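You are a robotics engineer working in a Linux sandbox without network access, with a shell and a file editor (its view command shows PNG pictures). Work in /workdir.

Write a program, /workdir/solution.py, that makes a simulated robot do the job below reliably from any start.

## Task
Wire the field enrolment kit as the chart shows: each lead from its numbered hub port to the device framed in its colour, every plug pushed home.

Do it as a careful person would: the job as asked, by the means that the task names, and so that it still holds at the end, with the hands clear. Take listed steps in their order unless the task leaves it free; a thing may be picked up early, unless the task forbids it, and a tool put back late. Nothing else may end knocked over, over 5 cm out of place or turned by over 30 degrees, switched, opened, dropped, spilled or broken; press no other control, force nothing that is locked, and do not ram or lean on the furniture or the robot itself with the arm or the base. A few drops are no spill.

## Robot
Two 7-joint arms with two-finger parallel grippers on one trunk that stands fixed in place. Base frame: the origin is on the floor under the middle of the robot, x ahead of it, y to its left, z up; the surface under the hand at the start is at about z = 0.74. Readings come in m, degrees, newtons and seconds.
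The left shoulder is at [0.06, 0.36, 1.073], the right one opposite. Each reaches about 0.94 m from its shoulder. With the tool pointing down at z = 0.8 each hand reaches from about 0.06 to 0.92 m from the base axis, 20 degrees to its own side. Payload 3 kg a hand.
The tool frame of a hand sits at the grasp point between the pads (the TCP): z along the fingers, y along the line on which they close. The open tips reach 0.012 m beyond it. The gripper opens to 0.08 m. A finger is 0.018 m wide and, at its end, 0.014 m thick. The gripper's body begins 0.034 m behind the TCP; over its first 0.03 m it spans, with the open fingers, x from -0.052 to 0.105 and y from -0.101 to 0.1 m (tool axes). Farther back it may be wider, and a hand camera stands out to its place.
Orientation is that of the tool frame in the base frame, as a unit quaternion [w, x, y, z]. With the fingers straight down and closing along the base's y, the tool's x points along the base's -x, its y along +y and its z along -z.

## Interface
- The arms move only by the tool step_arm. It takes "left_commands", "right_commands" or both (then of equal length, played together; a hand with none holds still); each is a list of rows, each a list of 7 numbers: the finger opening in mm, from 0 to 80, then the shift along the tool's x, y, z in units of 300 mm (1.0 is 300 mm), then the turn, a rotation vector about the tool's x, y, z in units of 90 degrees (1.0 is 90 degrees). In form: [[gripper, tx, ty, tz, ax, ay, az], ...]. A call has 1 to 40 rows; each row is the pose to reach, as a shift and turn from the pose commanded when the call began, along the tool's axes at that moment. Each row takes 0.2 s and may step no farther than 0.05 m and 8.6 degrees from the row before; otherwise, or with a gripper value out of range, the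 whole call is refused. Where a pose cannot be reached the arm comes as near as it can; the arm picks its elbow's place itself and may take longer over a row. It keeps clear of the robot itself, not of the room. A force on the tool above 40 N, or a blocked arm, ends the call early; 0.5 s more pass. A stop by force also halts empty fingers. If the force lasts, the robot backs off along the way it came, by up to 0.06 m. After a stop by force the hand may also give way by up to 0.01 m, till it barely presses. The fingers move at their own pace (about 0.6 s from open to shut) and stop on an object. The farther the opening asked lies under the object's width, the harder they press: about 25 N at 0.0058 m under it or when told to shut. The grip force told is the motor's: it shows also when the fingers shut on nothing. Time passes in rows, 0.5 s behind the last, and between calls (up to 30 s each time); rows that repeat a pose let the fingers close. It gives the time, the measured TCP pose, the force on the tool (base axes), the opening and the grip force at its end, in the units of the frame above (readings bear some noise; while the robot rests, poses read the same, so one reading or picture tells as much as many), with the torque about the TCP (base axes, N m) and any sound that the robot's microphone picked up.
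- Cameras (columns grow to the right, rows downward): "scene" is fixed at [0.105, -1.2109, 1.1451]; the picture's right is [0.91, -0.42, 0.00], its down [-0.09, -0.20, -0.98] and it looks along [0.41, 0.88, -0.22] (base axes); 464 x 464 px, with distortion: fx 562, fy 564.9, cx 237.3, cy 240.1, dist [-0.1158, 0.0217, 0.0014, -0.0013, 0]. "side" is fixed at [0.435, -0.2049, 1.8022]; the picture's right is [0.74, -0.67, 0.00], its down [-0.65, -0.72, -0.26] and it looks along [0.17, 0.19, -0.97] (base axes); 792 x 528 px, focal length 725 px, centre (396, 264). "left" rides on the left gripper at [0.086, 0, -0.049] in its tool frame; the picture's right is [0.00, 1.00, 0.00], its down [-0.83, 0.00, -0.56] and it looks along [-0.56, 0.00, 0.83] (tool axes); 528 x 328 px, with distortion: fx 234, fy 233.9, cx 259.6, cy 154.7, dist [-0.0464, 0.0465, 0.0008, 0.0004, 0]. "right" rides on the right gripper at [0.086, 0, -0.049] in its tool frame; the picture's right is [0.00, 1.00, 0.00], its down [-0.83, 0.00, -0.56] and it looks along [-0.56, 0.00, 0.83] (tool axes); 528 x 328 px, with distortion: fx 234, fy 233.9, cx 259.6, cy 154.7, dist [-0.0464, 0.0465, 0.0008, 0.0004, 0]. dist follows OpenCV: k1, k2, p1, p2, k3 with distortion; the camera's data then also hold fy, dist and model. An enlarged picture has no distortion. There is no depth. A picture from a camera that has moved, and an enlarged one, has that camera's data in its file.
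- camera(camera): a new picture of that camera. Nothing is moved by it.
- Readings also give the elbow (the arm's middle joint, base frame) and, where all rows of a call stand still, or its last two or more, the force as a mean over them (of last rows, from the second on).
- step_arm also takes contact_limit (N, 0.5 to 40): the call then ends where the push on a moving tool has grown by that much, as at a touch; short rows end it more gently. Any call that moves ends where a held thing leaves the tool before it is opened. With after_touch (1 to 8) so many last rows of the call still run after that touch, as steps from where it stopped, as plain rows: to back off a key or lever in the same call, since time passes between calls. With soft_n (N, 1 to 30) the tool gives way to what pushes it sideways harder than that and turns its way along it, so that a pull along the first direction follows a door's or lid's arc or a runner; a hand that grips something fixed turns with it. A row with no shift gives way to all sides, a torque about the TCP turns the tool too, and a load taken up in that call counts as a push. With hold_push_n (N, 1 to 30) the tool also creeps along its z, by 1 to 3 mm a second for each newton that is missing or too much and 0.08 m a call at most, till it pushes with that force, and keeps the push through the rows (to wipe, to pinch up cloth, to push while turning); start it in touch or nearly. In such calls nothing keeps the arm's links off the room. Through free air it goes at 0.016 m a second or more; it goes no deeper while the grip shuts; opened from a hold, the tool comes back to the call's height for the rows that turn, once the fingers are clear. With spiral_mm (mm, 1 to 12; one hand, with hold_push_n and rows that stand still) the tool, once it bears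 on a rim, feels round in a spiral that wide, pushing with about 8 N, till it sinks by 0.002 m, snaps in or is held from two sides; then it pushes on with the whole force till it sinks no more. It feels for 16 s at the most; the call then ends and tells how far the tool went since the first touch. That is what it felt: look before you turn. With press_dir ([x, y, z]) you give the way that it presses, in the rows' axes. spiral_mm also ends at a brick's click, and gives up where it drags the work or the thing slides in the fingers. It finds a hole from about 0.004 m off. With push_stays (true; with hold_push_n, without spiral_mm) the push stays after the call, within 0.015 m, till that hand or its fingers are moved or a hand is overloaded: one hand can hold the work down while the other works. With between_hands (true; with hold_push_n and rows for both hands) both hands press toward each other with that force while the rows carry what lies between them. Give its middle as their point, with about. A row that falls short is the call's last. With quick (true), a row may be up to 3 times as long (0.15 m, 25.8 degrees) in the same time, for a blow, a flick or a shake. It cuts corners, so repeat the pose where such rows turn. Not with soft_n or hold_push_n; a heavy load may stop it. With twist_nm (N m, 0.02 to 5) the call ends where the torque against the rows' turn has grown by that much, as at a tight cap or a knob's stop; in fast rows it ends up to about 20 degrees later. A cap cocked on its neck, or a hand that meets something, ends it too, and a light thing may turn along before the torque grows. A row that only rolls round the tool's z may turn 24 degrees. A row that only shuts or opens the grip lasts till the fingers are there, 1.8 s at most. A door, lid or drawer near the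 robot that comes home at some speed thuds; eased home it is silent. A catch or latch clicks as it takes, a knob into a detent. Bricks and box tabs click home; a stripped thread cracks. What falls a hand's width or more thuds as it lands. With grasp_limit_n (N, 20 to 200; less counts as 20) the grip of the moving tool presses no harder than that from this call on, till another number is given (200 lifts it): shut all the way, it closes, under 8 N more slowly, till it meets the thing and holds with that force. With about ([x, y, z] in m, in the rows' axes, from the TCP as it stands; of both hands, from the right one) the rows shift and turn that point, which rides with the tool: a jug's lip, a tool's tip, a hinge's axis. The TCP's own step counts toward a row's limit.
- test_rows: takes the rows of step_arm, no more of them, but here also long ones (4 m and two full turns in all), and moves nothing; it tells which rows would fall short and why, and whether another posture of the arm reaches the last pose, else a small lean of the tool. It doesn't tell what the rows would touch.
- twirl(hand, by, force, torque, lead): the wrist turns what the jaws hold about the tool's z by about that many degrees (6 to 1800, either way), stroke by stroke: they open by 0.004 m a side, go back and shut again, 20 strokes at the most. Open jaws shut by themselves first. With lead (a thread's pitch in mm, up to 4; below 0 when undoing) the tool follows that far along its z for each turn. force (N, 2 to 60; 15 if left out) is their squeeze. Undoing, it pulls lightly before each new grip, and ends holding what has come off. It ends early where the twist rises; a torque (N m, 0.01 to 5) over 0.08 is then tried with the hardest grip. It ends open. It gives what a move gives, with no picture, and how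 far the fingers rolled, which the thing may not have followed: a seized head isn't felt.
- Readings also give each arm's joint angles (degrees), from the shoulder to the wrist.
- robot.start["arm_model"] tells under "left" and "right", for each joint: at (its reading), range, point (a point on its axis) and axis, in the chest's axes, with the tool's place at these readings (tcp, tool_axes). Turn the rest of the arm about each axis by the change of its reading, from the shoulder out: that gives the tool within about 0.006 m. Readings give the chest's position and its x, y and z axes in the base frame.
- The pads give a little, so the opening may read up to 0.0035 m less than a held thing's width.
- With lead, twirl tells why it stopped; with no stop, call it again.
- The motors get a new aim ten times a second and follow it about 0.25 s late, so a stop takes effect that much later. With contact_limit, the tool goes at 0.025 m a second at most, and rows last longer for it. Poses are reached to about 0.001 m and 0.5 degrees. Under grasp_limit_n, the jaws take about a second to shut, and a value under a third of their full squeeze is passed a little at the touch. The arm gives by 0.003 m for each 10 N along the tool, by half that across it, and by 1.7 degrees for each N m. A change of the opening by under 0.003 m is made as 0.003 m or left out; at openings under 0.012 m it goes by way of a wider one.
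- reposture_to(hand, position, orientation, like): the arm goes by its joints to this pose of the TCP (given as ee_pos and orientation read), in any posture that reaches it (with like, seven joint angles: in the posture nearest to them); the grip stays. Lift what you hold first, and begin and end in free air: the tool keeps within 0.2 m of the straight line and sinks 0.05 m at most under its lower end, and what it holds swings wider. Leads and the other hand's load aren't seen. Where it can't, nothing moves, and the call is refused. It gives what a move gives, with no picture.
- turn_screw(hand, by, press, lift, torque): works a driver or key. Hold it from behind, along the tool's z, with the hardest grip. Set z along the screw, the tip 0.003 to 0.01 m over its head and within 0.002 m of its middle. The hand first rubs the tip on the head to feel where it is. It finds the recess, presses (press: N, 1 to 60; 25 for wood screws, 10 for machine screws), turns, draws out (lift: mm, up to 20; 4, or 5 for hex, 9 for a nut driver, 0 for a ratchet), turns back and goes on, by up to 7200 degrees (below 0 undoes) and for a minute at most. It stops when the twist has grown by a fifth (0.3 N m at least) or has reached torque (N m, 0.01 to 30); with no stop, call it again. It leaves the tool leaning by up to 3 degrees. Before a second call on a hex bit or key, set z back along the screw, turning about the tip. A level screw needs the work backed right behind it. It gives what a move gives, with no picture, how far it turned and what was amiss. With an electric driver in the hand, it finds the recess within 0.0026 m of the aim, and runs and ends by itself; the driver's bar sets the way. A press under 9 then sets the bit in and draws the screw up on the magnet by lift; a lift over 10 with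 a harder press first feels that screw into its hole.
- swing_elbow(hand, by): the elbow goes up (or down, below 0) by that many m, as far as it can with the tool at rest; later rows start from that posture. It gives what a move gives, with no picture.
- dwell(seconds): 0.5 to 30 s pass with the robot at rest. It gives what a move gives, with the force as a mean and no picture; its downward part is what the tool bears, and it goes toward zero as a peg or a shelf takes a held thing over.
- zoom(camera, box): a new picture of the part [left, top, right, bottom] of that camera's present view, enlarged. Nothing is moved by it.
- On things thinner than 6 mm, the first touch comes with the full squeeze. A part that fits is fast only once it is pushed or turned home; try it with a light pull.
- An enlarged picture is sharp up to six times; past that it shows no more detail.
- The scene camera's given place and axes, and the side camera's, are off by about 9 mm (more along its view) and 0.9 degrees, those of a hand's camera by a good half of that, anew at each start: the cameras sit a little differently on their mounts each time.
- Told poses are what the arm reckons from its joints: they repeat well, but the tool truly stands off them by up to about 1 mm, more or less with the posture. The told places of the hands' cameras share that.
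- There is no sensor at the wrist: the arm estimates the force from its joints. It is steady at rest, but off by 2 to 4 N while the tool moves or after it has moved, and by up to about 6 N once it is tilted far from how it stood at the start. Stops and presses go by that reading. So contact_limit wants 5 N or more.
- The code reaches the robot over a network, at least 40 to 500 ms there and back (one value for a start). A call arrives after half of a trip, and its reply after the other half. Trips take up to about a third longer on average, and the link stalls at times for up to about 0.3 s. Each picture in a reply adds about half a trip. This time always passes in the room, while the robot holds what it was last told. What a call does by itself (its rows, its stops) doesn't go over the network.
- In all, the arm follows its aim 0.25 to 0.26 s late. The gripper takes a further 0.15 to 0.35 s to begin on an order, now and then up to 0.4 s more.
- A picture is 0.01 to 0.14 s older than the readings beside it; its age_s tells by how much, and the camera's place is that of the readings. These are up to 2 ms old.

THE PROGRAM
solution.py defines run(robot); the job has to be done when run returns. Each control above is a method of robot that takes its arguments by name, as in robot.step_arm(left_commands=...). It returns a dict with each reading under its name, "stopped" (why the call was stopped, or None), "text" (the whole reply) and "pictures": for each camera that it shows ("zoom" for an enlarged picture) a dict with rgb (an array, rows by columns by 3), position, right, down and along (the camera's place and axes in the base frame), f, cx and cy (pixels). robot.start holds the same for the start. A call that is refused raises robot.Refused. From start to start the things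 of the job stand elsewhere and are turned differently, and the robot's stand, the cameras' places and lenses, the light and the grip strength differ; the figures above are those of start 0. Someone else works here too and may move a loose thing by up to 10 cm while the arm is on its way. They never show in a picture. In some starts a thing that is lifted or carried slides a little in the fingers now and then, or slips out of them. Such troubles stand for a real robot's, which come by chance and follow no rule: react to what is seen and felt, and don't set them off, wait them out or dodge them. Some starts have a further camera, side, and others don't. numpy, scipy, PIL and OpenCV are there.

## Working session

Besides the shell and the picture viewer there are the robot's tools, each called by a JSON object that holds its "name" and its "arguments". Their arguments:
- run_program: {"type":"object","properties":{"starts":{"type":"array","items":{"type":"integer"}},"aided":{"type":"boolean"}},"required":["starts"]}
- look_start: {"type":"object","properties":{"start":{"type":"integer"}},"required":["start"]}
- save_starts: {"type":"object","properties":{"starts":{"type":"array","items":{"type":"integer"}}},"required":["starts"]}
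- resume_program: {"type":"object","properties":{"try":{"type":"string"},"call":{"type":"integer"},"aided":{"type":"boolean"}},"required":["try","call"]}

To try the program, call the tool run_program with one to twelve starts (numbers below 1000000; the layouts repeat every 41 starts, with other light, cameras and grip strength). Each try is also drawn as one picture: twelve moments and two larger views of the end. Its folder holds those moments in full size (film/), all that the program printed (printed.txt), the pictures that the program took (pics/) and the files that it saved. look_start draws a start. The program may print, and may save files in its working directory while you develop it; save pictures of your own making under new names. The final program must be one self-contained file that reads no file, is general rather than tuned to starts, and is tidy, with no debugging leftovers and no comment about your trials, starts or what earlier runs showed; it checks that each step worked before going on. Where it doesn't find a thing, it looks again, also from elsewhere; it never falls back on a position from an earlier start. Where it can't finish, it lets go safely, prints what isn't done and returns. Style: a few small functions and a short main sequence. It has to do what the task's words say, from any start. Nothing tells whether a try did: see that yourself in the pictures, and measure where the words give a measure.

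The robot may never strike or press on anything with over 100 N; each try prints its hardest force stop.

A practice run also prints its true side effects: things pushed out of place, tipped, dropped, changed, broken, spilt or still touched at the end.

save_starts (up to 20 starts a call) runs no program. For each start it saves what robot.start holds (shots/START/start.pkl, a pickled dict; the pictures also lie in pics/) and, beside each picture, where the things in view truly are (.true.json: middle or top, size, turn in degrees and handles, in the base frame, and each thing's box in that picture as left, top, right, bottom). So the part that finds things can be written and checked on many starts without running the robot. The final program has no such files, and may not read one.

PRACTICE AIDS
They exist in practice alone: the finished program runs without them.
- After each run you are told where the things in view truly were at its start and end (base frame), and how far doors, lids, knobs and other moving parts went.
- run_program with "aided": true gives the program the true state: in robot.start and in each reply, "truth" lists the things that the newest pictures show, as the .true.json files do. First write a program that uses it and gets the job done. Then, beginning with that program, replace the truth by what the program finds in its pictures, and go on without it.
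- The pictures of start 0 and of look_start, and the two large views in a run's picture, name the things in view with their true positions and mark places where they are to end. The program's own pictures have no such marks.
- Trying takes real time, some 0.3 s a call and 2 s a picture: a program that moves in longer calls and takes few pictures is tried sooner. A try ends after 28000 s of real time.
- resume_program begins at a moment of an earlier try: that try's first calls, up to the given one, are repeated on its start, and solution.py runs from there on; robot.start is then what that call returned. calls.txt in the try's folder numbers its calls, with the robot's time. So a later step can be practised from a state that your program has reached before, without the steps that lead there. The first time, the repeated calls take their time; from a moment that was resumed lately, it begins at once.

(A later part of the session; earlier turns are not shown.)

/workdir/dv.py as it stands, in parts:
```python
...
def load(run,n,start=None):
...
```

```bash
cd /workdir && cat src/e_plan.py src/xdev.py; cat b.sh st.sh lg.sh; cat dv.py t_look.py sm.py
```

```text
# ---------------------------------------------------------------- the order of work

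def lies_over(scene, upper, lower):
    """How much more of the second cord than of the first is hidden where the two meet."""
    widths = [scene.masks[colour].sum(0) for colour in (upper, lower)]
    lines = []
    for colour, width in zip((upper, lower), widths):
        seen = np.flatnonzero(width > 2)
        middle = np.arange(len(scene.points)) @ scene.masks[colour][:, seen] / width[seen]
        lines.append(np.interp(np.arange(len(width)), seen, middle, left=np.nan, right=np.nan))
    meeting = np.abs(lines[0] - lines[1]) < 2.5
    return np.minimum(widths[0], 4)[meeting].sum() - np.minimum(widths[1], 4)[meeting].sum()


def hub_order(job, scene):
    """The order for the hub ends that leaves no cord hooked round another."""
    ends = {}
    for colour in KINDS:
        plugs = sorted((plug for plug in scene.plugs if plug.colour == colour), key=lambda plug: -plug.y)
        ends[colour] = (plugs[0], plugs[-1]) if plugs else (Plug(colour, -0.2, 0, 0, 0),) * 2
    sides = {colour: np.sign(job.sockets[colour, "device"]) for colour in KINDS}
    wishes = []
    for one, other in itertools.combinations(KINDS, 2):
        (a, b), (c, d) = ends[one], ends[other]
        nearer = [np.interp(y, [b.y, a.y], [b.x, a.x]) > np.interp(y, [d.y, c.y], [d.x, c.x])
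                  for y in (min(a.y, c.y), max(b.y, d.y))]
        if nearer[0] == nearer[1]:
            first = nearer[0]
        else:
            first = lies_over(scene, one, other) > 0
            if sides[one] != sides[other] and nearer[0] == (sides[one] < 0):
                first = not first
        apart = abs(job.sockets[one, "hub"] - job.sockets[other, "hub"])
        weight = 0.3 if sides[one] == sides[other] else 1 + (apart / 0.1) ** 3
        wishes.append((one, other, weight) if first else (other, one, weight))
    return min(itertools.permutations(KINDS),
               key=lambda order: sum(weight for one, other, weight in wishes if order.index(one) > order.index(other)))


def loose_plugs(job, scene):
    """The loose plug for each empty socket: of a lead's two, the one on the device's side goes to the device."""
    plugs = {}
    for colour in KINDS:
        ends = sorted((plug for plug in scene.plugs if plug.colour == colour),
                      key=lambda plug: plug.y * job.sockets[colour, "device"])
        plugs.update(zip([(colour, end) for end in ("hub", "device") if (colour, end) not in job.filled], ends))
    return plugs


def handle(job, scene, plug, socket, grasp, insert):
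    """Take a plug and plug it in if that is asked and the hold allows it; else lay it where it is easier to take."""
    kind, planned = KINDS[plug.colour], grasp
    grasp = look_closely(job, plug, socket, planned)
    job.attempts[socket].append((planned.hand, (grasp or planned).back, (grasp or planned).spin))
    job.pushed_home.discard(socket)
    grasp = grasp and pick(grasp, kind)
    if grasp and insert and grips(grasp.hand, kind.width) and can_insert(job, socket, grasp):
        grasp = plug_in(job, socket, grasp)
    if grasp and socket not in job.pushed_home and grasp.hand.reading("opening") > 0.002:
        lay_down(job, scene, plug, socket, grasp)


def advance(job, scene, socket):
    """One attempt to bring a plug nearer to being home in this socket. Returns whether there was anything to try."""
    if socket in job.filled:
        job.attempts[socket].append(None)
        reseat(job, socket)
        return True
    plugs = loose_plugs(job, scene)
    if socket not in plugs:
        return False
    below = [other for other, plug in plugs.items()
             if plug.x > -0.07 and abs(plug.y - job.sockets[socket]) < 0.06 and len(job.attempts[other]) < 3]
    beside = [other for other, plug in plugs.items()
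              if np.hypot(plug.x - plugs[socket].x, plug.y - plugs[socket].y) < 0.055]
    for each in below + [socket] + beside:
        grasps = plan_grasps(job, scene, plugs[each], each)
        if grasps and len(job.attempts[each]) < MOST_ATTEMPTS:
            handle(job, scene, plugs[each], each, grasps[0], each == socket)
            return True
    return False


def wire(job, order):
    """Plug in the hub ends in this order and then the device ends; a stubborn one waits for the others."""
    sockets = [(colour, "hub") for colour in order]
    sockets += sorted(((colour, "device") for colour in KINDS), key=lambda socket: abs(job.sockets[socket]))
    while True:
        scene = survey(job)
        todo = [socket for socket in sockets if socket in job.unfinished() and len(job.attempts[socket]) < MOST_ATTEMPTS]
        todo.sort(key=lambda socket: len(job.attempts[socket]) // 6)
        if not any(advance(job, scene, socket) for socket in todo):
            return


def prepare(robot, hands):
    """Find the hub, the chart and the devices. Returns the job, or None."""
    if not find_hub(robot, hands):
        return None
    hands = [hand for hand in hands if calibrate(take_turn(hands, hand))]
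    chart = hands and read_chart(hands[-1])
    devices = chart and find_devices(hands)
    return Job(hands, chart, devices) if devices else None


def withdraw(hand):
    """Set down whatever the hand still holds and take it clear of the kit."""
    with contextlib.suppress(hand.robot.Refused):
        if hand.grip == 0 and hand.reading("opening") > 0.002:
            hand.move([min(hand.pose[0], -0.1)], [min(hand.pose[0], -0.1), hand.pose[1], 0.02], contact_limit=10)
            hand.shift(grip=30, hold=2)
        hand.park()


def run(robot):
    hands, job = [Hand(robot, "left"), Hand(robot, "right")], None
    try:
        job = prepare(robot, hands)
        if job:
            wire(job, hub_order(job, survey(job)))
    except robot.Refused as refusal:
        print("The robot refused a call:", refusal)
    for hand in hands:
        withdraw(hand)
    if job is None:
        print("Not done: the hub, its chart or the devices could not be made out; no lead is plugged in.")
        return
    for colour, end in job.unfinished():
        print(f"Not done: the {colour} lead is not home in its {end} socket.")

# ================================================================ dev
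import time, pickle, inspect, base64
np.set_printoptions(suppress=True, linewidth=200, precision=4)
LIMIT = 4200
N = [0]; T0 = time.time(); G = {'t': 0}
def log(*a):
    with open('log.txt', 'a') as f: print('[%d t=%.0f r=%.0f]' % (N[0], G['t'], time.time() - T0), *a, file=f)
def mm(p): return '(' + ' '.join('%.1f' % (v * (1000 if i < 3 else 1)) for i, v in enumerate(p)) + ')'
def ps(p): return '%s(%.0f %.0f %.0f %.2f)' % (p.colour[:3], p.x * 1e3, p.y * 1e3, p.heading, p.score)
def js(h): return 'J' + str(h.reading('joint angles').round().astype(int).tolist()).replace(' ', '')
def truth(job, *cols):
    h = job.hands[0]; out = []
    for t in h.robot.truth or []:
        if 'plug' in t['name'] and (not cols or t['name'].split()[0] in cols):
            c = turn('z', -h.frame[3]) @ (np.array(t['centre']) - h.frame[:3])
            out.append('%s%s y%.0f t%.0f' % (t['name'][:3], mm(c), wrap(t['yaw'] + 90), t['tilt']))
    log('TRUTH', '; '.join(out))
class Spy:
    def __init__(s, r):
        s.r = r; s.start = r.start; s.Refused = r.Refused; s.truth = r.start.get('truth')
    def __getattr__(s, k):
        f = getattr(s.r, k)
        def g(**kw):
            L = f(**kw); N[0] += 1; G['t'] = L.get('t', G['t'])
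            if 'truth' in L and L['truth']: s.truth = L['truth']
            for l in L['text'].split('\n'):
                if not l.startswith(('t:', 'left_', 'right_', 'chest', 'left joints', 'right joints')) and 'stops so far' not in l and l.strip() and k in ('step_arm', 'reposture_to', 'swing_elbow') and 'as was asked' not in l and not l.startswith('done'):
                    log('      >', l[:150])
            return L
        return g
_look = Hand.look
def look(s, box=None):
    v = _look(s, box)
    pickle.dump((v.picture, s.frame, s.mount, s.name, s.measured(), s.robot.truth, G.get('ctx')), open('p%03d_%s.pkl' % (N[0], inspect.stack()[1].function), 'wb'))
    return v
Hand.look = look
_move = Hand.move
def move(s, *w, **k):
    r = _move(s, *w, **k)
    if 'contact_limit' in k or 'hold_push_n' in k or k.get('touching') or not r:
        log('    ', s.name[0], 'to', mm(w[-1]), 'at', mm(s.measured()), 'F', s.force().round(0), 'op %.1f' % (1e3 * s.reading('opening')), '' if r else 'STOP')
    return r
Hand.move = move
def spy(name, before=None, after=None):
    f = globals()[name]
    def g(*a, **k):
        if name == 'survey' and time.time() - T0 > LIMIT: raise a[0].hands[0].robot.Refused('dev time limit')
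        if before: log(name, before(*a, **k))
        r = f(*a, **k)
        if after: log(name, '->', after(r, *a))
        return r
    globals()[name] = g
def gs(g): return g and '%s %s b%.0f s%d c%.2f' % (g.hand.name[0], mm(g.pose), g.back * 1e3, g.spin, g.cost)
def _sv(r, job):
    G['job'] = job
    pickle.dump(dict(hands=[(h.name, h.frame, h.mount) for h in job.hands], chart=job.chart, sockets=job.sockets, done=job.filled & job.pushed_home, order=G.get('order'), plugs=[tuple(p) for p in r.plugs]), open('s%03d.pkl' % N[0], 'wb'))
    now = sorted(r.plugs, key=lambda p: (p.y < 0, -p.x)); old = G.get('plugs', []); G['plugs'] = now
    same = lambda p, ps_: any(p.colour == q.colour and np.hypot(p.x - q.x, p.y - q.y) < 0.004 and abs(wrap(p.heading - q.heading)) < 8 for q in ps_)
    odd = [t for t in (job.hands[0].robot.truth or []) if 'plug' in t['name'] and 0.7475 < t['centre'][2] < 0.77]
    return '%d: ' % len(now) + ' '.join(ps(p) for p in now if not same(p, old)) + ''.join(' ^%s%.0f' % (t['name'][:3], (t['centre'][2] - .74) * 1e3) for t in odd)
spy('survey', None, _sv)
spy('calibrate', None, lambda r, h: (h.name, r, h.frame, h.mount))
spy('find_devices', None, lambda r, *a: r and {k: round(float(v) * 1e3, 1) for k, v in r.items()})
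spy('read_chart', None, lambda r, *a: r)
spy('hub_order', None, lambda r, *a: G.update(order=r) or r)
spy('handle', lambda job, scene, plug, socket, g, ins: '%s %s %s %s' % (ps(plug), socket[1], gs(g), '' if ins else 'ASIDE'))
spy('look_closely', None, lambda r, *a: gs(r))
spy('pick', None, lambda r, g, k: 'ok' if r else 'MISS')
spy('plug_in', lambda job, socket, g: G.update(sock=socket) or socket, lambda r, job, socket, g: socket in job.pushed_home)
_rg = regauge
def regauge(g, kind):
    G['ctx'] = (G['sock'], g.pose, g.back, 0); return _rg(g, kind)
spy('see_held', None, lambda r, *a: 'lift %.1f tilt %.0f' % (r[0] * 1e3, r[1]))
spy('lay_down', lambda job, scene, plug, *a: ps(plug))
spy('free_spot', None, lambda r, *a: (mm(r), a[-1]))
_un = Hand.unwind
def unwind(s):
    a = js(s); _un(s); log('unwind', s.name, a, js(s))
Hand.unwind = unwind
spy('roll_flat', None, lambda r, h, k: h.reading('opening'))
spy('reseat', lambda job, s: s)
STATE = None
MODE = None
_run = run
def run(robot):
    robot = Spy(robot)
    if STATE:
        st = pickle.loads(base64.b64decode(STATE)); N[0] = st['n']
        hands = []
        for name, frame, mount in st['hands']:
            h = Hand(robot, name); h.mount = mount; h.set_frame(frame); hands.append(h)
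        job = Job(hands, st['chart'], {c: y for (c, e), y in st['sockets'].items() if e == 'device'}); job.pushed_home = set(st['done']); job.filled = set(st['done'])
        for s in st['done']: job.attempts[s].append(None)
        G['order'] = st['order']
        if 'experiment' in globals(): return experiment(job)
        order = st['order']
        if not order: order = hub_order(job, survey(job))
        wire(job, order)
        for h in job.hands: withdraw(h)
    else:
        _run(robot); job = G.get('job')
    log('DONE', job and job.unfinished()); print('DONE', job and job.unfinished())
#!/bin/bash
cd /workdir; cat src/[a-f]_*.py "$@" > solution.py
#!/bin/bash
# st.sh RUN CALL [extra files]: build solution.py for a resume from that survey
cd /workdir; r=$(ls -d runs/$1*|head -1); n=$2; shift; shift
python3 - <<P > src/xstate.py
import pickle,base64
st=pickle.load(open('$r/s%03d.pkl'%$n,'rb')); st['n']=$n; st.pop('plugs',None)
print('STATE = %r'%base64.b64encode(pickle.dumps(st)).decode())
P
./b.sh src/xdev.py src/xstate.py "$@"
#!/bin/bash
# lg.sh RUN [from to]: condensed log
cd /workdir; for r in $([ -d runs/$1 ] && echo runs/$1 || ls -d runs/$1*); do [ -d $r ] || continue; echo "== $r"; awk -F'[[ ]' -v a=${2:-0} -v b=${3:-99999} '!/^\[/ || ($2>=a && $2<=b)' $([ -f $r/log.txt ] && echo $r/log.txt || echo $r/printed.txt) | sed -E 's/ t=[0-9]+ r=([0-9]+)\]/ \1]/; s/\.0([ )])/\1/g; s/ +/ /g' | cut -c1-${W:-230}; done
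import pickle, numpy as np, cv2, glob
import solution as S
def V(f):
    d=pickle.load(open(f,'rb')); v=S.View(d[0],d[1],d[2]); v.d=d; return v
def u8(a): return np.ascontiguousarray(np.clip(a,0,255).astype(np.uint8)[...,::-1])
def sheet(ims,cols,out='v/m.png'):
    ims=list(ims)
    H=max(i.shape[0] for i in ims); W=max(i.shape[1] for i in ims)
    ims=[np.pad(i,((0,H-i.shape[0]),(0,W-i.shape[1]),(0,0))) for i in ims]
    while len(ims)%cols: ims.append(ims[0]*0)
    cv2.imwrite(out,np.vstack([np.hstack(ims[i:i+cols]) for i in range(0,len(ims),cols)]))
def tk(v,name=None):
    "truth in kit frame"
    out=[]
    for t in v.d[5] or []:
        if 'plug' in t['name']:
            c=S.turn('z',-v.d[1][3])@(np.array(t['centre'])-v.d[1][:3]); out.append((t['name'].split()[0],c,S.wrap(t['yaw']+90-v.d[1][3]),t['tilt']))
    return out
class FakeRobot:
    def __init__(s,n=0): s.start=pickle.load(open('shots/%d/start.pkl'%n,'rb'))
def load(run,n,start=None):
    "job and scene at survey n"
    run=sorted(glob.glob('runs/%s*'%run))[0]; start=int(run.split('start')[1])%41 if start is None else start
    num=lambda f:int(f.split('/')[-1][1:].split('_')[0].split('.')[0])
    st=pickle.load(open(run+'/s%03d.pkl'%n,'rb')); r=FakeRobot(start); hands=[]
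    for name,frame,mount in st['hands']:
        h=S.Hand(r,name); h.mount=mount; h.set_frame(frame); hands.append(h)
    job=S.Job(hands,st['chart'],{c:y for (c,e),y in st['sockets'].items() if e=='device'}); job.filled=set(st['done']); job.pushed_home=set(st['done'])
    prev=max([num(f) for f in glob.glob(run+'/s[0-9]*.pkl') if num(f)<n],default=-1)
    views=[V(p) for p in sorted(glob.glob(run+'/p*_survey.pkl'),key=num) if prev<num(p)<=n]
    sc=S.Scene()
    for v in views: sc.add(v)
    return job,sc,views
from dv import *
import re,sys
ims=[]
for a in sys.argv[1:]:
    run,n=a.split(':'); n=int(n)
    l=[l for l in open('runs/%s/log.txt'%run) if l.startswith('[%d '%n) and 'handle' in l][0]
    m=re.search(r'handle (\w+)\((\S+) (\S+) (\S+) \S+\) (\w+)',l); col=[c for c in S.KINDS if c.startswith(m[1])][0]
    plug=S.Plug(col,float(m[2])/1e3,float(m[3])/1e3,float(m[4]),1)
    job,sc0,views=load(run,n)
    f=sorted((int(p.split('/p')[-1].split('_')[0]),p) for p in glob.glob('runs/%s/p*_look_closely.pkl'%run)); f=[p for k,p in f if n<k<n+8]
    print(a,l.strip()[l.index('handle'):])
    if not f: print('   no picture'); continue
    v=V(f[0]); sc=S.Scene((max(plug.x - 0.14, -0.37), min(plug.x + 0.14, -0.002)), (plug.y - 0.14, plug.y + 0.14)).add(v)
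    print('   ',['%s %.0f %.0f %.0f %.2f'%(p.colour,p.x*1e3,p.y*1e3,p.heading,p.score) for p in sc.plugs])
    seen=[e for e in sc.plugs if e.colour==col and np.hypot(e.x-plug.x,e.y-plug.y)<.02]
    if seen: print('   ',[(g.hand.name,g.back,g.spin,round(float(g.cost),2)) for g in S.plan_grasps(job,sc,seen[0],(col,m[5]))[:5]])
    im=u8(v.rgb[::-1,::-1]); cv2.putText(im,a,(3,14),0,.5,(0,255,255),1); ims.append(im)
sheet(ims,3)
#!/usr/bin/env python3
"""sm.py run [colour filter]: one line per attempt"""
import sys,re,glob
flt=sys.argv[2:] 
for r in sorted(glob.glob('runs/%s'%sys.argv[1]) or glob.glob('runs/%s*'%sys.argv[1])):
    if not glob.glob(r+'/log.txt'): continue
    out=[];cur=None
    for l in open(r+'/log.txt'):
        m=re.match(r'\[(\d+) t=(\d+) r=(\d+)\] (.*)',l)
        if not m: continue
        n,t,rr,x=m.groups(); x=x.strip()
        if x.startswith('handle'):
            a=re.match(r'handle (\S+ \S+ \S+) (\S+)\) (\w+) (\w) \(.*\) (b\S+ s\S+ c\S+) ?(\w*)',x); cur=['%s %s) %s %s %s %s'%(n,a[1],a[3][:3],a[4],a[5],a[6])]; out.append(cur)
        elif x.startswith('reseat'): cur=[n+' '+x]; out.append(cur)
        elif cur is None: continue
        elif x.startswith('look_closely -> None'): cur.append('NOLOOK')
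        elif x.startswith('pick -> MISS'): cur.append('MISS')
        elif x.startswith('see_held'): cur.append('h'+x.split('lift ')[1].replace(' tilt ','/'))
        elif x.startswith('plug_in ->'): cur.append('IN' if 'True' in x else 'FAIL')
        elif x.startswith('free_spot'): cur.append('lay'+('(side)' if 'True' in x else ''))
        elif x.startswith('roll_flat'): cur.append('rolled%.1f'%(1e3*float(x.split('->')[1])))
        elif x.startswith('>') and ('force' in x or 'blocked' in x): cur.append('FORCE')
        elif x.startswith('>') and ('left the' in x or 'slip' in x or 'thud' in x): cur.append('SLIP')
        elif x.startswith('>') and 'out of reach' in x and 'reach' not in cur: cur.append('reach')
    print('==',r,len(out),'attempts; real',rr,'s')
    for c in out:
        if not flt or any(f in ' '.join(c) for f in flt): print('  ',' '.join(c))
```

```bash
cd /workdir && nproc && free -g | head -2 && ls runs | tail -20 && ls runs/024*start1 | head -30; ls runs/024*/p*_look_closely.pkl | wc -l; ls runs/024*/p*_survey.pkl | wc -l; python3 sm.py 024 | grep -c NOLOOK; python3 - <<'P'
import pickle,glob
f=sorted(glob.glob('runs/024*start1/p*_look_closely.pkl'))[0]
d=pickle.load(open(f,'rb'))
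for t in d[5][:6]: print(t)
P
```

```text
2
               total        used        free      shared  buff/cache   available
Mem:               3           0           2           0           0           3
020_start11
020_start13
020_start16
020_start3
020_start4
021_start3
022_start3
023_start3
024_start1
024_start10
024_start11
024_start13
024_start16
024_start25
024_start28
024_start3
024_start37
024_start39
024_start4
024_start5
calls.txt
film
film.png
log.txt
p003_calibrate.pkl
p005_calibrate.pkl
p007_calibrate.pkl
p009_calibrate.pkl
p011_calibrate.pkl
p014_calibrate.pkl
p016_calibrate.pkl
p018_calibrate.pkl
p020_calibrate.pkl
p022_calibrate.pkl
p024_read_chart.pkl
p027_find_devices.pkl
p030_find_devices.pkl
p032_survey.pkl
p034_survey.pkl
p037_survey.pkl
p040_survey.pkl
p042_survey.pkl
p044_survey.pkl
p047_survey.pkl
p050_survey.pkl
p052_look_closely.pkl
p061_survey.pkl
p063_survey.pkl
p066_survey.pkl
p069_survey.pkl
673
1804
156
{'name': 'red lead', 'centre': [0.589, -0.121, 0.743], 'corners': [[0.6, -0.37, 0.746], [0.6, -0.37, 0.746], [0.563, 0.127, 0.746], [0.563, 0.127, 0.746]], 'top_z': 0.746}
{'name': 'red plug', 'centre': [0.561, 0.15, 0.746], 'size': [0.012, 0.012, 0.05], 'yaw': 5.0, 'tilt': 90, 'foot_top_z': [0.74, 0.752]}
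{'name': 'red plug', 'centre': [0.6, -0.393, 0.746], 'size': [0.012, 0.012, 0.05], 'yaw': 179.0, 'tilt': 90, 'foot_top_z': [0.74, 0.752]}
{'name': 'green lead', 'centre': [0.468, 0.025, 0.743], 'corners': [[0.471, -0.225, 0.745], [0.471, -0.225, 0.745], [0.465, 0.275, 0.745], [0.465, 0.275, 0.745]], 'top_z': 0.746}
{'name': 'green plug', 'centre': [0.464, 0.297, 0.745], 'size': [0.017, 0.011, 0.049], 'yaw': 1.0, 'tilt': 90, 'foot_top_z': [0.74, 0.751]}
{'name': 'green plug', 'centre': [0.471, -0.248, 0.745], 'size': [0.017, 0.011, 0.049], 'yaw': -179.0, 'tilt': 90, 'foot_top_z': [0.74, 0.751]}
```

```bash
cd /workdir && python3 sm.py 024 | grep -v purple | grep -v " pur(" | cut -c1-120 | head -330
```

```text
== runs/024_start1 67 attempts; real 4213 s
   50 blu(-35 375 82) hub l b0 s-90 c1.59  lay
   75 blu(-119 390 83) hub l b7 s0 c0.14  h-0.2/-1 IN
   106 whi(-71 274 77) hub l b0 s-90 c0.87  lay
   127 whi(-205 150 95) hub r b60 s0 c1.46  h-0.7/25 FAIL lay
   150 whi(-188 75 54) hub r b10 s0 c1.37  h0.0/-1 IN
   178 ora(-104 -293 -82) hub r b6 s0 c0.02  NOLOOK
   198 ora(-104 -293 -82) hub r b7 s0 c0.08  NOLOOK
   207 ora(-103 -293 -80) hub r b10 s0 c0.08  NOLOOK
   219 ora(-103 -293 -81) hub r b11 s0 c0.13  NOLOOK
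   231 ora(-103 -293 -81) hub r b9 s0 c0.23  NOLOOK
   243 ora(-103 -293 -80) hub r b6 s0 c0.37  NOLOOK
   255 red(-134 -344 -89) hub r b6 s0 c-0.02  h1.8/-2 h1.3/-2 IN
   289 yel(-166 307 94) hub r b6 s0 c-0.01  h0.5/1 IN
   381 gre(-263 -198 -89) hub l b6 s0 c-0.02  h0.3/0 IN
   401 yel(-147 -277 -67) dev r b6 s0 c-0.03  lay(side) rolled16.2
   424 yel(-185 -490 -112) dev r b10 s0 c0.08  h-0.2/-1 IN
   443 ora(-118 249 93) dev l b6 s0 c0.03  h5.5/-4 FAIL lay
   458 ora(-117 244 75) dev r b6 s0 c0.04  h0.8/-2 h0.5/-1 IN
   490 whi(-27 -362 -79) dev r b0 s90 c0.84  lay
   503 whi(-109 -367 -107) dev r b6 s0 c0.03  h-1.0/0 IN
   522 gre(-268 384 75) dev l b6 s0 c-0.02  h0.3/0 IN
   541 blu(-93 -213 -20) dev r b6 s0 c0.03  h-1.5/1 IN
   559 red(-190 232 120) dev r b6 s0 c0.93  lay
   574 red(-172 267 110) dev r b7 s0 c1.03  lay
   594 red(-153 298 101) dev l b6 s0 c-0.00  h0.3/0 IN
   692 ora(-105 -289 -81) hub r b44 s180 c1.39  lay
   708 ora(-218 -224 -28) hub l b6 s0 c0.01  lay(side) rolled10.1
   736 ora(-249 -219 -96) hub l b7 s0 c0.07  lay(side) rolled0.0 FORCE FORCE FORCE FORCE
   801 ora(-102 -9 -86) dev l b10 s0 c0.73  NOLOOK
   808 ora(-110 100 -156) dev l b0 s90 c0.85  lay
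   822 ora(-119 132 -116) dev l b7 s0 c0.10  lay(side) FORCE FORCE
   839 ora(-138 70 -136) dev l b7 s0 c0.08  NOLOOK
   846 ora(-125 -41 -90) hub l b7 s0 c0.56  NOLOOK
   856 ora(-125 -41 -90) hub l b11 s0 c0.65  NOLOOK
   864 ora(-125 -41 -91) hub l b6 s0 c0.79  NOLOOK
   937 ora(-144 67 -137) dev l b11 s0 c0.18  NOLOOK
   944 ora(-144 67 -140) dev l b11 s0 c0.54  lay(side)
   958 ora(-140 54 -152) dev l b6 s0 c0.80  NOLOOK
   965 ora(-140 54 -151) dev l b10 s0 c0.86  NOLOOK
   972 ora(-140 54 -152) dev l b6 s0 c1.15  NOLOOK
   979 ora(-140 54 -152) dev l b3 s180 c1.22  MISS
   1063 ora(-126 -46 -83) hub l b7 s0 c0.90  lay
   1080 ora(-175 -23 -71) hub l b9 s0 c0.21  lay(side) reach rolled0.0
== runs/024_start10 63 attempts; real 4203 s
   38 whi(-15 236 86) hub l b0 s-90 c0.94  lay reach
   51 whi(-140 223 102) hub r b6 s0 c0.32  h0.3/8 FAIL lay
   70 whi(-262 184 101) hub r b7 s0 c0.07  h-0.5/0 IN
   95 blu(-95 195 87) hub l b0 s-90 c1.47  lay
   108 blu(-128 209 86) hub l b6 s0 c0.09  h-0.7/0 IN
   135 ora(-136 -184 -99) hub l b6 s0 c0.39  NOLOOK
   145 ora(-135 -181 -99) hub l b7 s0 c0.87  NOLOOK
   155 ora(-136 -184 -98) hub l b6 s0 c0.71  NOLOOK
   167 ora(-135 -183 -100) hub l b7 s0 c1.16  NOLOOK
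   177 ora(-135 -184 -97) hub l b10 s0 c1.22  NOLOOK
   189 ora(-135 -184 -102) hub l b9 s0 c0.99  NOLOOK
   199 yel(-158 272 92) hub l b0 s-90 c0.85  lay
   217 yel(-117 267 93) hub l b6 s0 c-0.01  h0.3/1 IN
   245 red(-186 -273 -86) hub l b6 s0 c0.20  NOLOOK
   256 red(-185 -273 -84) hub r b6 s0 c0.29  NOLOOK
   270 red(-185 -274 -85) hub l b7 s0 c0.29  h-2.0/-11 h0.0/0 FAIL lay
   314 red(-114 -268 -83) hub l b10 s0 c0.08  h0.8/-4 IN
   439 gre(-270 -165 -96) hub l b6 s0 c0.23  h0.5/0 IN
   462 ora(-50 353 81) dev l b0 s-90 c0.83  lay
   478 ora(-119 357 81) dev l b6 s0 c0.01  h0.5/0 h0.3/1 FAIL lay
   515 ora(-153 360 82) dev l b10 s0 c0.08  h-2.0/-8 h0.3/0 FAIL lay
   552 ora(-118 359 81) dev l b10 s0 c0.08  h0.3/0 IN
   582 yel(-136 -382 -53) dev r b6 s0 c-0.04  h0.3/-1 IN
   604 gre(-195 388 84) dev l b6 s0 c-0.03  h-0.2/0 IN
   624 blu(-102 -397 -114) dev r b3 s180 c1.21  lay
   644 blu(-146 -398 -116) dev r b6 s0 c0.03  NOLOOK
   653 blu(-145 -399 -116) dev r b10 s0 c0.17  h0.5/0 IN
   687 red(-183 282 85) dev l b6 s0 c-0.02  h-0.2/1 IN
   862 ora(-168 -197 -102) hub r b-9 s180 c1.41  lay
   875 whi(-36 -309 -27) dev r b44 s0 c1.37  lay
   888 whi(-117 -371 -41) dev r b6 s0 c-0.04  h-1.2/0 IN
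   907 ora(-141 -215 -37) hub r b-9 s180 c1.83  lay
   920 ora(-155 -201 -57) hub r b6 s0 c0.38  h-0.7/8 FAIL lay
   936 ora(-107 -159 -71) hub r b10 s0 c0.16  h-7.0/-10 h0.0/-2 FAIL lay
   966 ora(-50 -113 -45) hub l b92 s0 c3.70  MISS
   981 ora(-51 -114 -47) hub r b92 s0 c2.36  NOLOOK
   1158 ora(-52 -113 -46) hub l b92 s0 c3.16  MISS
   1171 ora(-47 -105 -38) hub r b44 s0 c3.05  MISS
   1183 ora(-45 -104 -36) hub l b44 s0 c3.54  MISS
== runs/024_start11 82 attempts; real 3950 s
   26 ora(-16 -374 -89) hub l b0 s90 c0.84  lay
   41 ora(-15 82 94) dev l b0 s-90 c0.83 ASIDE lay
   54 ora(-183 -321 -143) hub l b6 s0 c-0.02  h0.5/-2 IN
   76 whi(-62 242 90) hub l b0 s-90 c0.83  lay
   89 whi(-134 259 102) hub l b6 s0 c-0.02  h0.0/0 IN
   109 yel(-113 340 97) hub l b6 s0 c-0.04  h-2.7/0 IN
   131 blu(-157 10 -150) hub l b-9 s180 c1.54  MISS
   140 blu(-157 10 -151) hub l b-9 s180 c1.58  MISS
   151 blu(-158 10 -152) hub l b-9 s180 c1.58  NOLOOK
   157 blu(-158 11 -151) hub l b0 s90 c1.78  lay
   170 blu(-169 80 -124) hub l b6 s0 c0.26  h-1.7/3 IN reach
   193 red(-140 -368 -84) hub l b6 s0 c-0.06  h2.8/-3 IN
   280 gre(-288 -288 -90) hub l b6 s0 c-0.05  reach NOLOOK
   290 gre(-288 -288 -90) hub l b10 s0 c0.05  reach NOLOOK
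   298 gre(-288 -288 -93) hub l b7 s0 c0.05  reach NOLOOK
   308 gre(-288 -288 -93) hub l b11 s0 c0.10  reach NOLOOK
   318 gre(-288 -288 -93) hub l b9 s0 c0.21  reach NOLOOK
   328 gre(-288 -288 -93) hub l b6 s0 c0.30  reach NOLOOK
   338 yel(-49 -228 -101) dev l b0 s90 c0.83  lay reach
   353 yel(-122 -217 -124) dev l b6 s0 c-0.02  h0.3/0 IN reach
   375 ora(-162 -22 -172) dev l b-9 s180 c1.47  lay(side) rolled5.0
   395 ora(-200 -204 148) dev l b0 s90 c0.91  lay
   408 ora(-166 -246 160) dev l b0 s90 c1.22  lay
   421 ora(-165 -245 162) dev l b0 s-90 c1.24  lay
   436 ora(-201 -191 134) dev l b3 s180 c1.40  lay(side) rolled16.8 reach
   457 whi(-123 -293 -128) dev l b6 s0 c-0.03  h-1.5/3 IN
   476 gre(-274 257 92) dev l b6 s0 c0.13  h-0.2/0 h0.3/0 IN
   502 blu(-93 -358 -97) dev l b0 s90 c1.20  lay
   517 blu(-128 -361 -101) dev l b6 s0 c0.01  h-0.7/2 IN
   538 red(-250 -296 -163) dev l b-9 s180 c1.21  reach MISS
   552 red(-252 -296 -165) dev l b-9 s180 c1.61  reach MISS
   566 red(-252 -296 -165) dev l b-9 s0 c1.71  lay
   579 red(-241 -331 -131) dev l b6 s0 c-0.03  h1.5/-3 IN
   772 gre(-300 -142 -107) hub l b10 s0 c0.43  reach h-0.5/3 IN
   797 ora(-217 -259 176) dev l b-9 s180 c1.18  lay(side) rolled0.0
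   817 ora(-228 -330 -142) dev l b10 s0 c0.07  lay(side) rolled0.0
   835 ora(-197 -346 -136) dev l b7 s0 c0.07  lay(side) rolled0.0
   855 ora(-231 -339 -140) dev l b11 s0 c0.13  lay(side) rolled0.0
   873 ora(-193 -346 -132) dev l b9 s0 c0.22  lay(side) rolled3.4
   891 ora(-206 -352 -126) dev l b6 s0 c0.35  lay(side) rolled3.6
   1062 ora(-225 -342 -130) dev l b10 s0 c0.42  lay(side) rolled0.0
   1080 ora(-194 -347 -135) dev l b7 s0 c0.42  lay(side) rolled0.0
   1098 ora(-231 -337 -139) dev l b11 s0 c0.48  lay(side) rolled0.0
   1116 ora(-204 -346 -126) dev l b9 s0 c0.57  lay(side) rolled0.0
   1134 ora(-191 -349 -124) dev l b6 s0 c0.70  lay(side) rolled0.0
   1152 ora(-229 -336 -143) dev l b10 s0 c0.77  lay(side) rolled3.6
== runs/024_start13 59 attempts; real 3155 s
   38 whi(-22 245 90) hub l b0 s-90 c0.84  lay
   62 whi(-155 242 92) hub l b6 s0 c-0.01  h1.0/-2 IN
   83 blu(-73 260 90) hub l b0 s-90 c1.51  lay
   96 blu(-152 270 100) hub l b6 s0 c0.18  h0.5/-2 h0.5/-1 IN
   130 ora(-48 -182 -64) hub r b0 s90 c1.00  lay
   143 ora(-153 -203 -81) hub l b6 s0 c-0.04  h2.5/-3 h0.8/3 FAIL lay
   176 ora(-139 -259 -81) hub l b6 s0 c0.32  MISS
   189 ora(-152 -263 -87) hub l b6 s0 c0.05  h5.8/-6 h-1.7/12 FAIL lay
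   213 ora(-235 -261 -88) hub r b6 s0 c-0.00  NOLOOK
   221 ora(-236 -261 -87) hub l b7 s0 c0.05  NOLOOK
   229 yel(-145 172 93) hub r b6 s0 c0.22  h0.3/0 IN
   249 red(-195 -351 -88) hub l b6 s0 c-0.01  h0.0/3 IN
   342 gre(-296 -315 -92) hub l b6 s0 c-0.04  h-0.5/4 IN
   367 yel(-101 -418 -68) dev r b6 s0 c-0.03  h0.3/0 IN
   387 ora(-111 256 97) dev l b6 s0 c0.03  h0.0/0 h0.3/-2 IN
   416 whi(-25 -406 -66) dev r b0 s90 c0.93  lay
   429 whi(-115 -412 -67) dev r b6 s0 c-0.03  h-1.7/2 IN
   448 gre(-266 278 46) dev l b6 s0 c-0.04  h-1.5/2 IN
   469 blu(-276 -268 -119) dev l b6 s0 c0.93  lay
   484 blu(-253 -299 -101) dev l b7 s0 c1.02  lay
   501 blu(-225 -329 -99) dev r b6 s0 c0.02  h-0.7/2 IN
   520 red(-199 266 68) dev l b6 s0 c0.14  h-0.5/0 IN
   625 ora(-259 21 -145) hub l b9 s0 c0.23  h2.3/2 IN
== runs/024_start16 70 attempts; real 2400 s
   38 blu(-18 367 85) hub l b0 s-90 c1.23  lay
   51 blu(-17 -121 -91) dev r b0 s90 c1.02 ASIDE lay
   68 blu(-134 305 119) hub r b7 s0 c0.20  h-0.7/3 IN
   87 ora(-116 230 90) dev l b6 s0 c0.18 ASIDE lay
   100 whi(-97 183 102) hub l b0 s-90 c0.87  lay
   116 whi(-211 84 111) hub r b6 s0 c-0.02  h-0.5/1 IN
   140 ora(-103 -301 -78) hub r b6 s0 c0.20  NOLOOK
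   146 ora(-102 -301 -78) hub r b7 s0 c0.48  NOLOOK
   152 ora(-103 -300 -79) hub r b6 s0 c0.65  NOLOOK
   158 ora(-102 -301 -76) hub r b9 s0 c0.70  NOLOOK
   164 ora(-103 -300 -77) hub r b7 s0 c0.95  NOLOOK
   170 ora(-102 -301 -76) hub r b6 s0 c0.85  NOLOOK
   176 red(-138 -164 -89) hub l b6 s0 c0.14  h2.5/-3 h1.8/-1 IN
   201 yel(-164 251 87) hub r b6 s0 c-0.02  h0.3/0 IN
   221 gre(-269 -396 -92) hub r b6 s0 c-0.02  h0.8/-1 IN
   317 ora(-220 35 157) dev r b6 s0 c0.05  h0.8/-4 FORCE FORCE IN
   342 yel(-191 -235 -85) dev r b6 s0 c0.01  h0.3/0 IN
   361 whi(-20 -378 -80) dev r b0 s90 c0.84  lay
   374 whi(-118 -378 -76) dev r b6 s0 c-0.03  h-1.2/2 IN
   392 gre(-239 207 34) dev l b6 s0 c0.03  h0.0/-1 IN
   410 blu(-190 -394 -86) dev r b6 s0 c0.02  h0.0/-1 IN
   430 red(-113 442 72) dev l b6 s0 c-0.03  h-0.2/1 IN
   516 ora(-113 -284 -74) hub r b10 s0 c0.33  NOLOOK
   522 ora(-113 -284 -73) hub r b11 s0 c0.40  NOLOOK
   528 ora(-113 -284 -73) hub r b10 s0 c0.70  NOLOOK
   534 ora(-113 -284 -74) hub r b11 s0 c0.73  NOLOOK
   540 ora(-113 -284 -74) hub r b9 s0 c0.85  NOLOOK
   546 ora(-113 -284 -74) hub r b7 s0 c1.03  NOLOOK
   689 ora(-113 -284 -75) hub r b10 s0 c1.04  NOLOOK
   695 ora(-113 -284 -73) hub r b11 s0 c1.10  NOLOOK
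   701 ora(-114 -284 -73) hub r b9 s0 c1.21  NOLOOK
   707 ora(-113 -284 -74) hub r b6 s0 c1.26  NOLOOK
   713 ora(-113 -284 -73) hub r b7 s0 c1.39  NOLOOK
   719 ora(-113 -284 -75) hub r b10 s0 c1.38  NOLOOK
== runs/024_start25 20 attempts; real 2185 s
   38 whi(-26 275 91) hub l b0 s-90 c0.86  lay
   51 whi(-136 271 93) hub r b6 s0 c-0.02  h-0.5/0 IN
   74 ora(-86 -362 -94) hub r b0 s90 c0.86  lay
   87 ora(-118 -362 -98) hub r b6 s0 c-0.02  h5.8/-8 h5.0/1 FAIL lay
   117 ora(-195 -332 -63) hub r b10 s0 c0.08  h0.0/0 IN
   141 blu(-88 270 87) hub r b0 s-90 c1.28  lay
   156 blu(-127 269 91) hub r b6 s0 c0.03  h-0.5/0 IN
   176 yel(-165 179 89) hub r b6 s0 c-0.05  h0.0/1 IN
   196 ora(-59 114 122) dev l b0 s-90 c0.87 ASIDE lay
   210 red(-226 -182 -92) hub l b6 s0 c0.13  h0.3/0 IN
   230 gre(-271 -289 -91) hub l b6 s0 c-0.01  h0.5/0 IN
   286 ora(-107 118 142) dev l b3 s180 c1.16  lay(side) FORCE rolled0.0
   318 ora(-240 484 114) dev l b6 s0 c0.03  h0.3/0 h0.0/0 IN
   360 yel(-163 -418 -84) dev r b6 s0 c-0.03  h2.8/-2 h0.5/-2 IN
   398 gre(-300 290 65) dev l b6 s0 c-0.00  h-0.2/0 IN
   431 blu(-110 -288 -139) dev r b3 s180 c1.17  lay(side) rolled0.0
   463 blu(-240 -468 -119) dev r b6 s0 c-0.01  h-2.7/10 FAIL lay
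   492 blu(-114 -488 -88) dev r b10 s0 c0.09  h-0.2/0 IN
   524 red(-258 422 90) dev l b6 s0 c-0.02  h0.3/1 IN
== runs/024_start28 84 attempts; real 3372 s
   62 blu(-7 361 81) hub l b0 s-90 c1.11  lay
   78 blu(-26 -166 -89) dev r b0 s90 c1.53 ASIDE lay
   94 blu(-138 337 97) hub r b6 s0 c0.05  h-0.2/0 IN
   114 whi(-28 181 67) hub r b0 s-90 c1.07  lay
   131 whi(-151 182 77) hub r b6 s0 c0.02  h-3.7/8 FAIL lay
   148 whi(-153 146 71) hub l b6 s0 c-0.01  h-1.0/2 IN
   168 ora(-109 -249 -88) hub r b6 s0 c-0.02  NOLOOK
   174 ora(-108 -248 -88) hub r b10 s0 c0.08  NOLOOK
   180 ora(-108 -249 -88) hub r b7 s0 c0.08  NOLOOK
   186 ora(-108 -248 -87) hub r b11 s0 c0.13  NOLOOK
   192 ora(-108 -248 -88) hub r b9 s0 c0.23  NOLOOK
   198 ora(-108 -248 -88) hub r b6 s0 c0.33  NOLOOK
   204 yel(-73 376 101) hub r b0 s-90 c0.89  lay
   219 yel(-117 391 100) hub r b6 s0 c-0.00  h1.0/-1 h0.0/0 IN
   244 red(-185 -273 -89) hub r b6 s0 c-0.02  NOLOOK
   250 red(-186 -273 -90) hub r b7 s0 c0.10  NOLOOK
   256 red(-186 -273 -90) hub r b10 s0 c0.12  NOLOOK
   262 red(-186 -273 -90) hub r b11 s0 c0.18  NOLOOK
   268 red(-185 -273 -89) hub r b9 s0 c0.27  NOLOOK
   274 red(-186 -273 -90) hub r b6 s0 c0.34  NOLOOK
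   362 gre(-273 -193 -95) hub r b6 s0 c0.19  h0.3/-1 IN
   384 yel(-149 -204 -85) dev r b6 s0 c0.00  lay(side) rolled15.8
   407 yel(-189 -501 -105) dev r b10 s0 c0.07  h1.0/0 IN
   425 ora(-119 292 86) dev r b6 s0 c0.02  h0.5/0 h0.0/0 IN
   451 whi(-74 -402 -105) dev r b0 s90 c0.84  MISS
   462 whi(-71 -398 -114) dev r b0 s90 c1.19  lay
   475 whi(-119 -403 -111) dev r b6 s0 c-0.02  h0.0/1 IN
   507 gre(-222 385 65) dev l b6 s0 c-0.02  h-0.2/0 IN
   538 blu(-150 -219 -137) dev r b3 s180 c1.37  lay
   563 red(-181 268 87) dev l b6 s0 c0.01  h-0.5/1 IN
   585 blu(-185 -166 -146) dev r b0 s-90 c1.11  MISS
   599 blu(-167 -156 -155) dev l b0 s90 c1.14  lay
   626 blu(-175 -127 -124) dev l b6 s0 c1.09  lay
   641 blu(-218 -150 -125) dev l b7 s0 c1.14  lay
   732 ora(-108 -250 -91) hub r b7 s0 c1.82  MISS
   743 ora(-93 -255 -88) hub r b0 s90 c2.09  NOLOOK
   749 ora(-94 -255 -92) hub r b0 s90 c2.78  NOLOOK
   755 ora(-94 -254 -89) hub r b0 s90 c2.53  NOLOOK
   761 ora(-94 -255 -91) hub r b0 s90 c3.34  NOLOOK
   767 ora(-94 -255 -91) hub r b0 s90 c3.63  NOLOOK
   773 red(-223 -71 -91) hub l b6 s0 c0.18  h2.3/-3 h1.5/0 IN
   878 blu(-234 -208 -116) dev r b6 s0 c0.16  h-0.5/-1 IN
   969 ora(-93 -252 -86) hub r b0 s90 c2.61  NOLOOK
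   975 ora(-93 -254 -87) hub r b0 s90 c3.12  NOLOOK
   981 ora(-93 -255 -89) hub r b0 s90 c3.50  NOLOOK
   987 ora(-93 -252 -85) hub r b0 s90 c3.68  NOLOOK
   993 ora(-93 -255 -87) hub r b0 s90 c4.16  NOLOOK
   999 ora(-93 -253 -86) hub r b0 s90 c4.36  NOLOOK
== runs/024_start3 70 attempts; real 3355 s
   38 blu(-14 301 88) hub l b0 s-90 c1.02  lay reach
   51 blu(-172 309 107) hub l b60 s0 c2.49  lay
   64 blu(-216 328 100) hub l b6 s0 c0.05  h-0.7/2 IN
   87 whi(-50 369 88) hub l b0 s-90 c0.86  lay
   100 whi(-115 377 91) hub l b6 s0 c-0.02  h1.8/-6 IN
   121 ora(-72 -343 -82) hub r b0 s90 c0.89  lay
   134 ora(-118 -345 -81) hub r b6 s0 c-0.00  h-2.7/0 IN
   152 yel(-124 298 86) hub l b6 s0 c-0.02  h0.5/0 IN
   174 red(-185 -272 -90) hub l b6 s0 c-0.02  h2.3/-1 h0.8/0 IN
   283 gre(-278 -266 -91) hub l b6 s0 c-0.03  h0.0/0 IN
   308 yel(-128 -323 -68) dev r b6 s0 c-0.02  h0.3/0 IN
   331 ora(-110 215 110) dev l b0 s-90 c0.85  lay
   344 ora(-132 196 118) dev r b0 s-90 c0.91  lay
   362 ora(-167 183 127) dev l b0 s90 c0.89  lay
   378 ora(-193 148 139) dev r b6 s0 c0.92  lay
   396 ora(-171 178 122) dev r b7 s0 c1.01  lay
   414 ora(-190 150 137) dev r b10 s0 c1.02  lay
   432 whi(-42 -265 -59) dev r b0 s90 c1.04  NOLOOK
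   442 blu(-20 -265 -49) dev r b92 s0 c4.26 ASIDE NOLOOK
   454 whi(-43 -265 -59) dev r b0 s90 c1.39  NOLOOK
   464 whi(-43 -265 -59) dev r b0 s90 c1.74  NOLOOK
   474 blu(-20 -265 -49) dev l b92 s0 c4.18 ASIDE NOLOOK
   484 whi(-42 -265 -60) dev r b0 s90 c1.99  NOLOOK
   494 whi(-42 -265 -60) dev r b0 s90 c2.34  NOLOOK
   504 blu(-20 -265 -49) dev r b92 s0 c4.33 ASIDE MISS
   519 whi(-43 -263 -58) dev r b0 s90 c2.79  lay
   536 gre(-267 327 62) dev l b6 s0 c-0.03  h-0.2/0 IN
   558 blu(-47 -250 -15) dev r b6 s0 c-0.01  h-1.5/3 IN
   581 red(-184 317 74) dev l b6 s0 c0.18  h-0.2/1 IN
   738 ora(-157 179 122) dev r b11 s0 c1.06  lay
   753 ora(-125 192 111) dev r b9 s0 c1.16  lay
   768 ora(-145 164 119) dev l b3 s180 c1.16  lay
   781 ora(-118 194 101) dev l b6 s0 c0.04  h0.0/0 h0.0/0 IN
   808 whi(-114 -279 -81) dev r b6 s0 c-0.01  h-1.5/3 IN
== runs/024_start37 55 attempts; real 3419 s
   38 ora(-22 -177 -80) hub r b0 s90 c0.85  lay reach
   51 blu(-109 -197 -92) dev r b44 s180 c2.80 ASIDE NOLOOK
   57 blu(-109 -197 -93) dev r b60 s180 c2.79 ASIDE NOLOOK
   75 blu(-108 -194 -94) dev r b76 s180 c2.89 ASIDE NOLOOK
   93 blu(-107 -194 -92) dev r b60 s0 c2.95 ASIDE NOLOOK
   113 blu(-107 -194 -91) dev l b60 s0 c2.99 ASIDE NOLOOK
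   133 blu(-108 -194 -94) dev l b76 s0 c3.06 ASIDE NOLOOK
   141 blu(-109 -197 -93) dev r b76 s0 c3.01 ASIDE NOLOOK
   161 blu(-108 -194 -94) dev r b92 s180 c3.00 ASIDE NOLOOK
   179 blu(-108 -194 -93) dev r b60 s180 c3.23 ASIDE NOLOOK
   199 blu(-107 -194 -93) dev r b44 s180 c3.17 ASIDE NOLOOK
   217 blu(-108 -194 -93) dev r b60 s0 c3.19 ASIDE NOLOOK
   225 blu(-109 -197 -93) dev r b44 s0 c3.09 ASIDE NOLOOK
   245 blu(-107 -194 -92) dev l b60 s0 c3.36 ASIDE NOLOOK
   265 blu(-108 -194 -93) dev r b76 s180 c3.30 ASIDE NOLOOK
   285 blu(-107 -194 -93) dev l b76 s0 c3.44 ASIDE NOLOOK
   293 blu(-109 -196 -93) dev l b44 s0 c3.06 ASIDE NOLOOK
   313 blu(-108 -194 -94) dev r b92 s180 c3.40 ASIDE NOLOOK
   319 blu(-109 -196 -93) dev r b44 s0 c3.33 ASIDE NOLOOK
   339 whi(-72 208 82) hub l b0 s-90 c0.85  lay reach
   367 whi(-190 237 95) hub r b6 s0 c-0.05  h-0.5/1 IN
   403 blu(-150 346 97) hub r b6 s0 c0.01  h-1.2/3 IN
   422 yel(-155 270 92) hub r b6 s0 c-0.05  h0.0/1 IN
   443 ora(-103 -188 -100) hub l b0 s90 c0.86  lay
   460 ora(-257 -179 -105) hub l b6 s0 c-0.01  h0.5/-1 IN
   481 red(-245 -339 -96) hub l b6 s0 c-0.02  h1.0/0 IN
   524 gre(-183 -412 -84) hub r b6 s0 c-0.03  h0.0/0 IN
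   546 yel(-148 -346 -71) dev r b6 s0 c-0.03  h-0.2/-1 reach h0.3/-1 FAIL lay
   577 yel(-182 -331 -65) dev l b6 s0 c-0.01  h0.5/-1 IN
   601 ora(-102 335 98) dev l b0 s-90 c0.84  NOLOOK
   607 ora(-102 336 97) dev r b0 s-90 c0.87  NOLOOK
   615 ora(-102 335 98) dev l b0 s-90 c1.19  NOLOOK
   621 ora(-101 335 97) dev r b0 s-90 c1.22  NOLOOK
   629 ora(-102 336 98) dev l b0 s-90 c1.54  NOLOOK
   635 ora(-102 336 97) dev r b0 s-90 c1.57  NOLOOK
```

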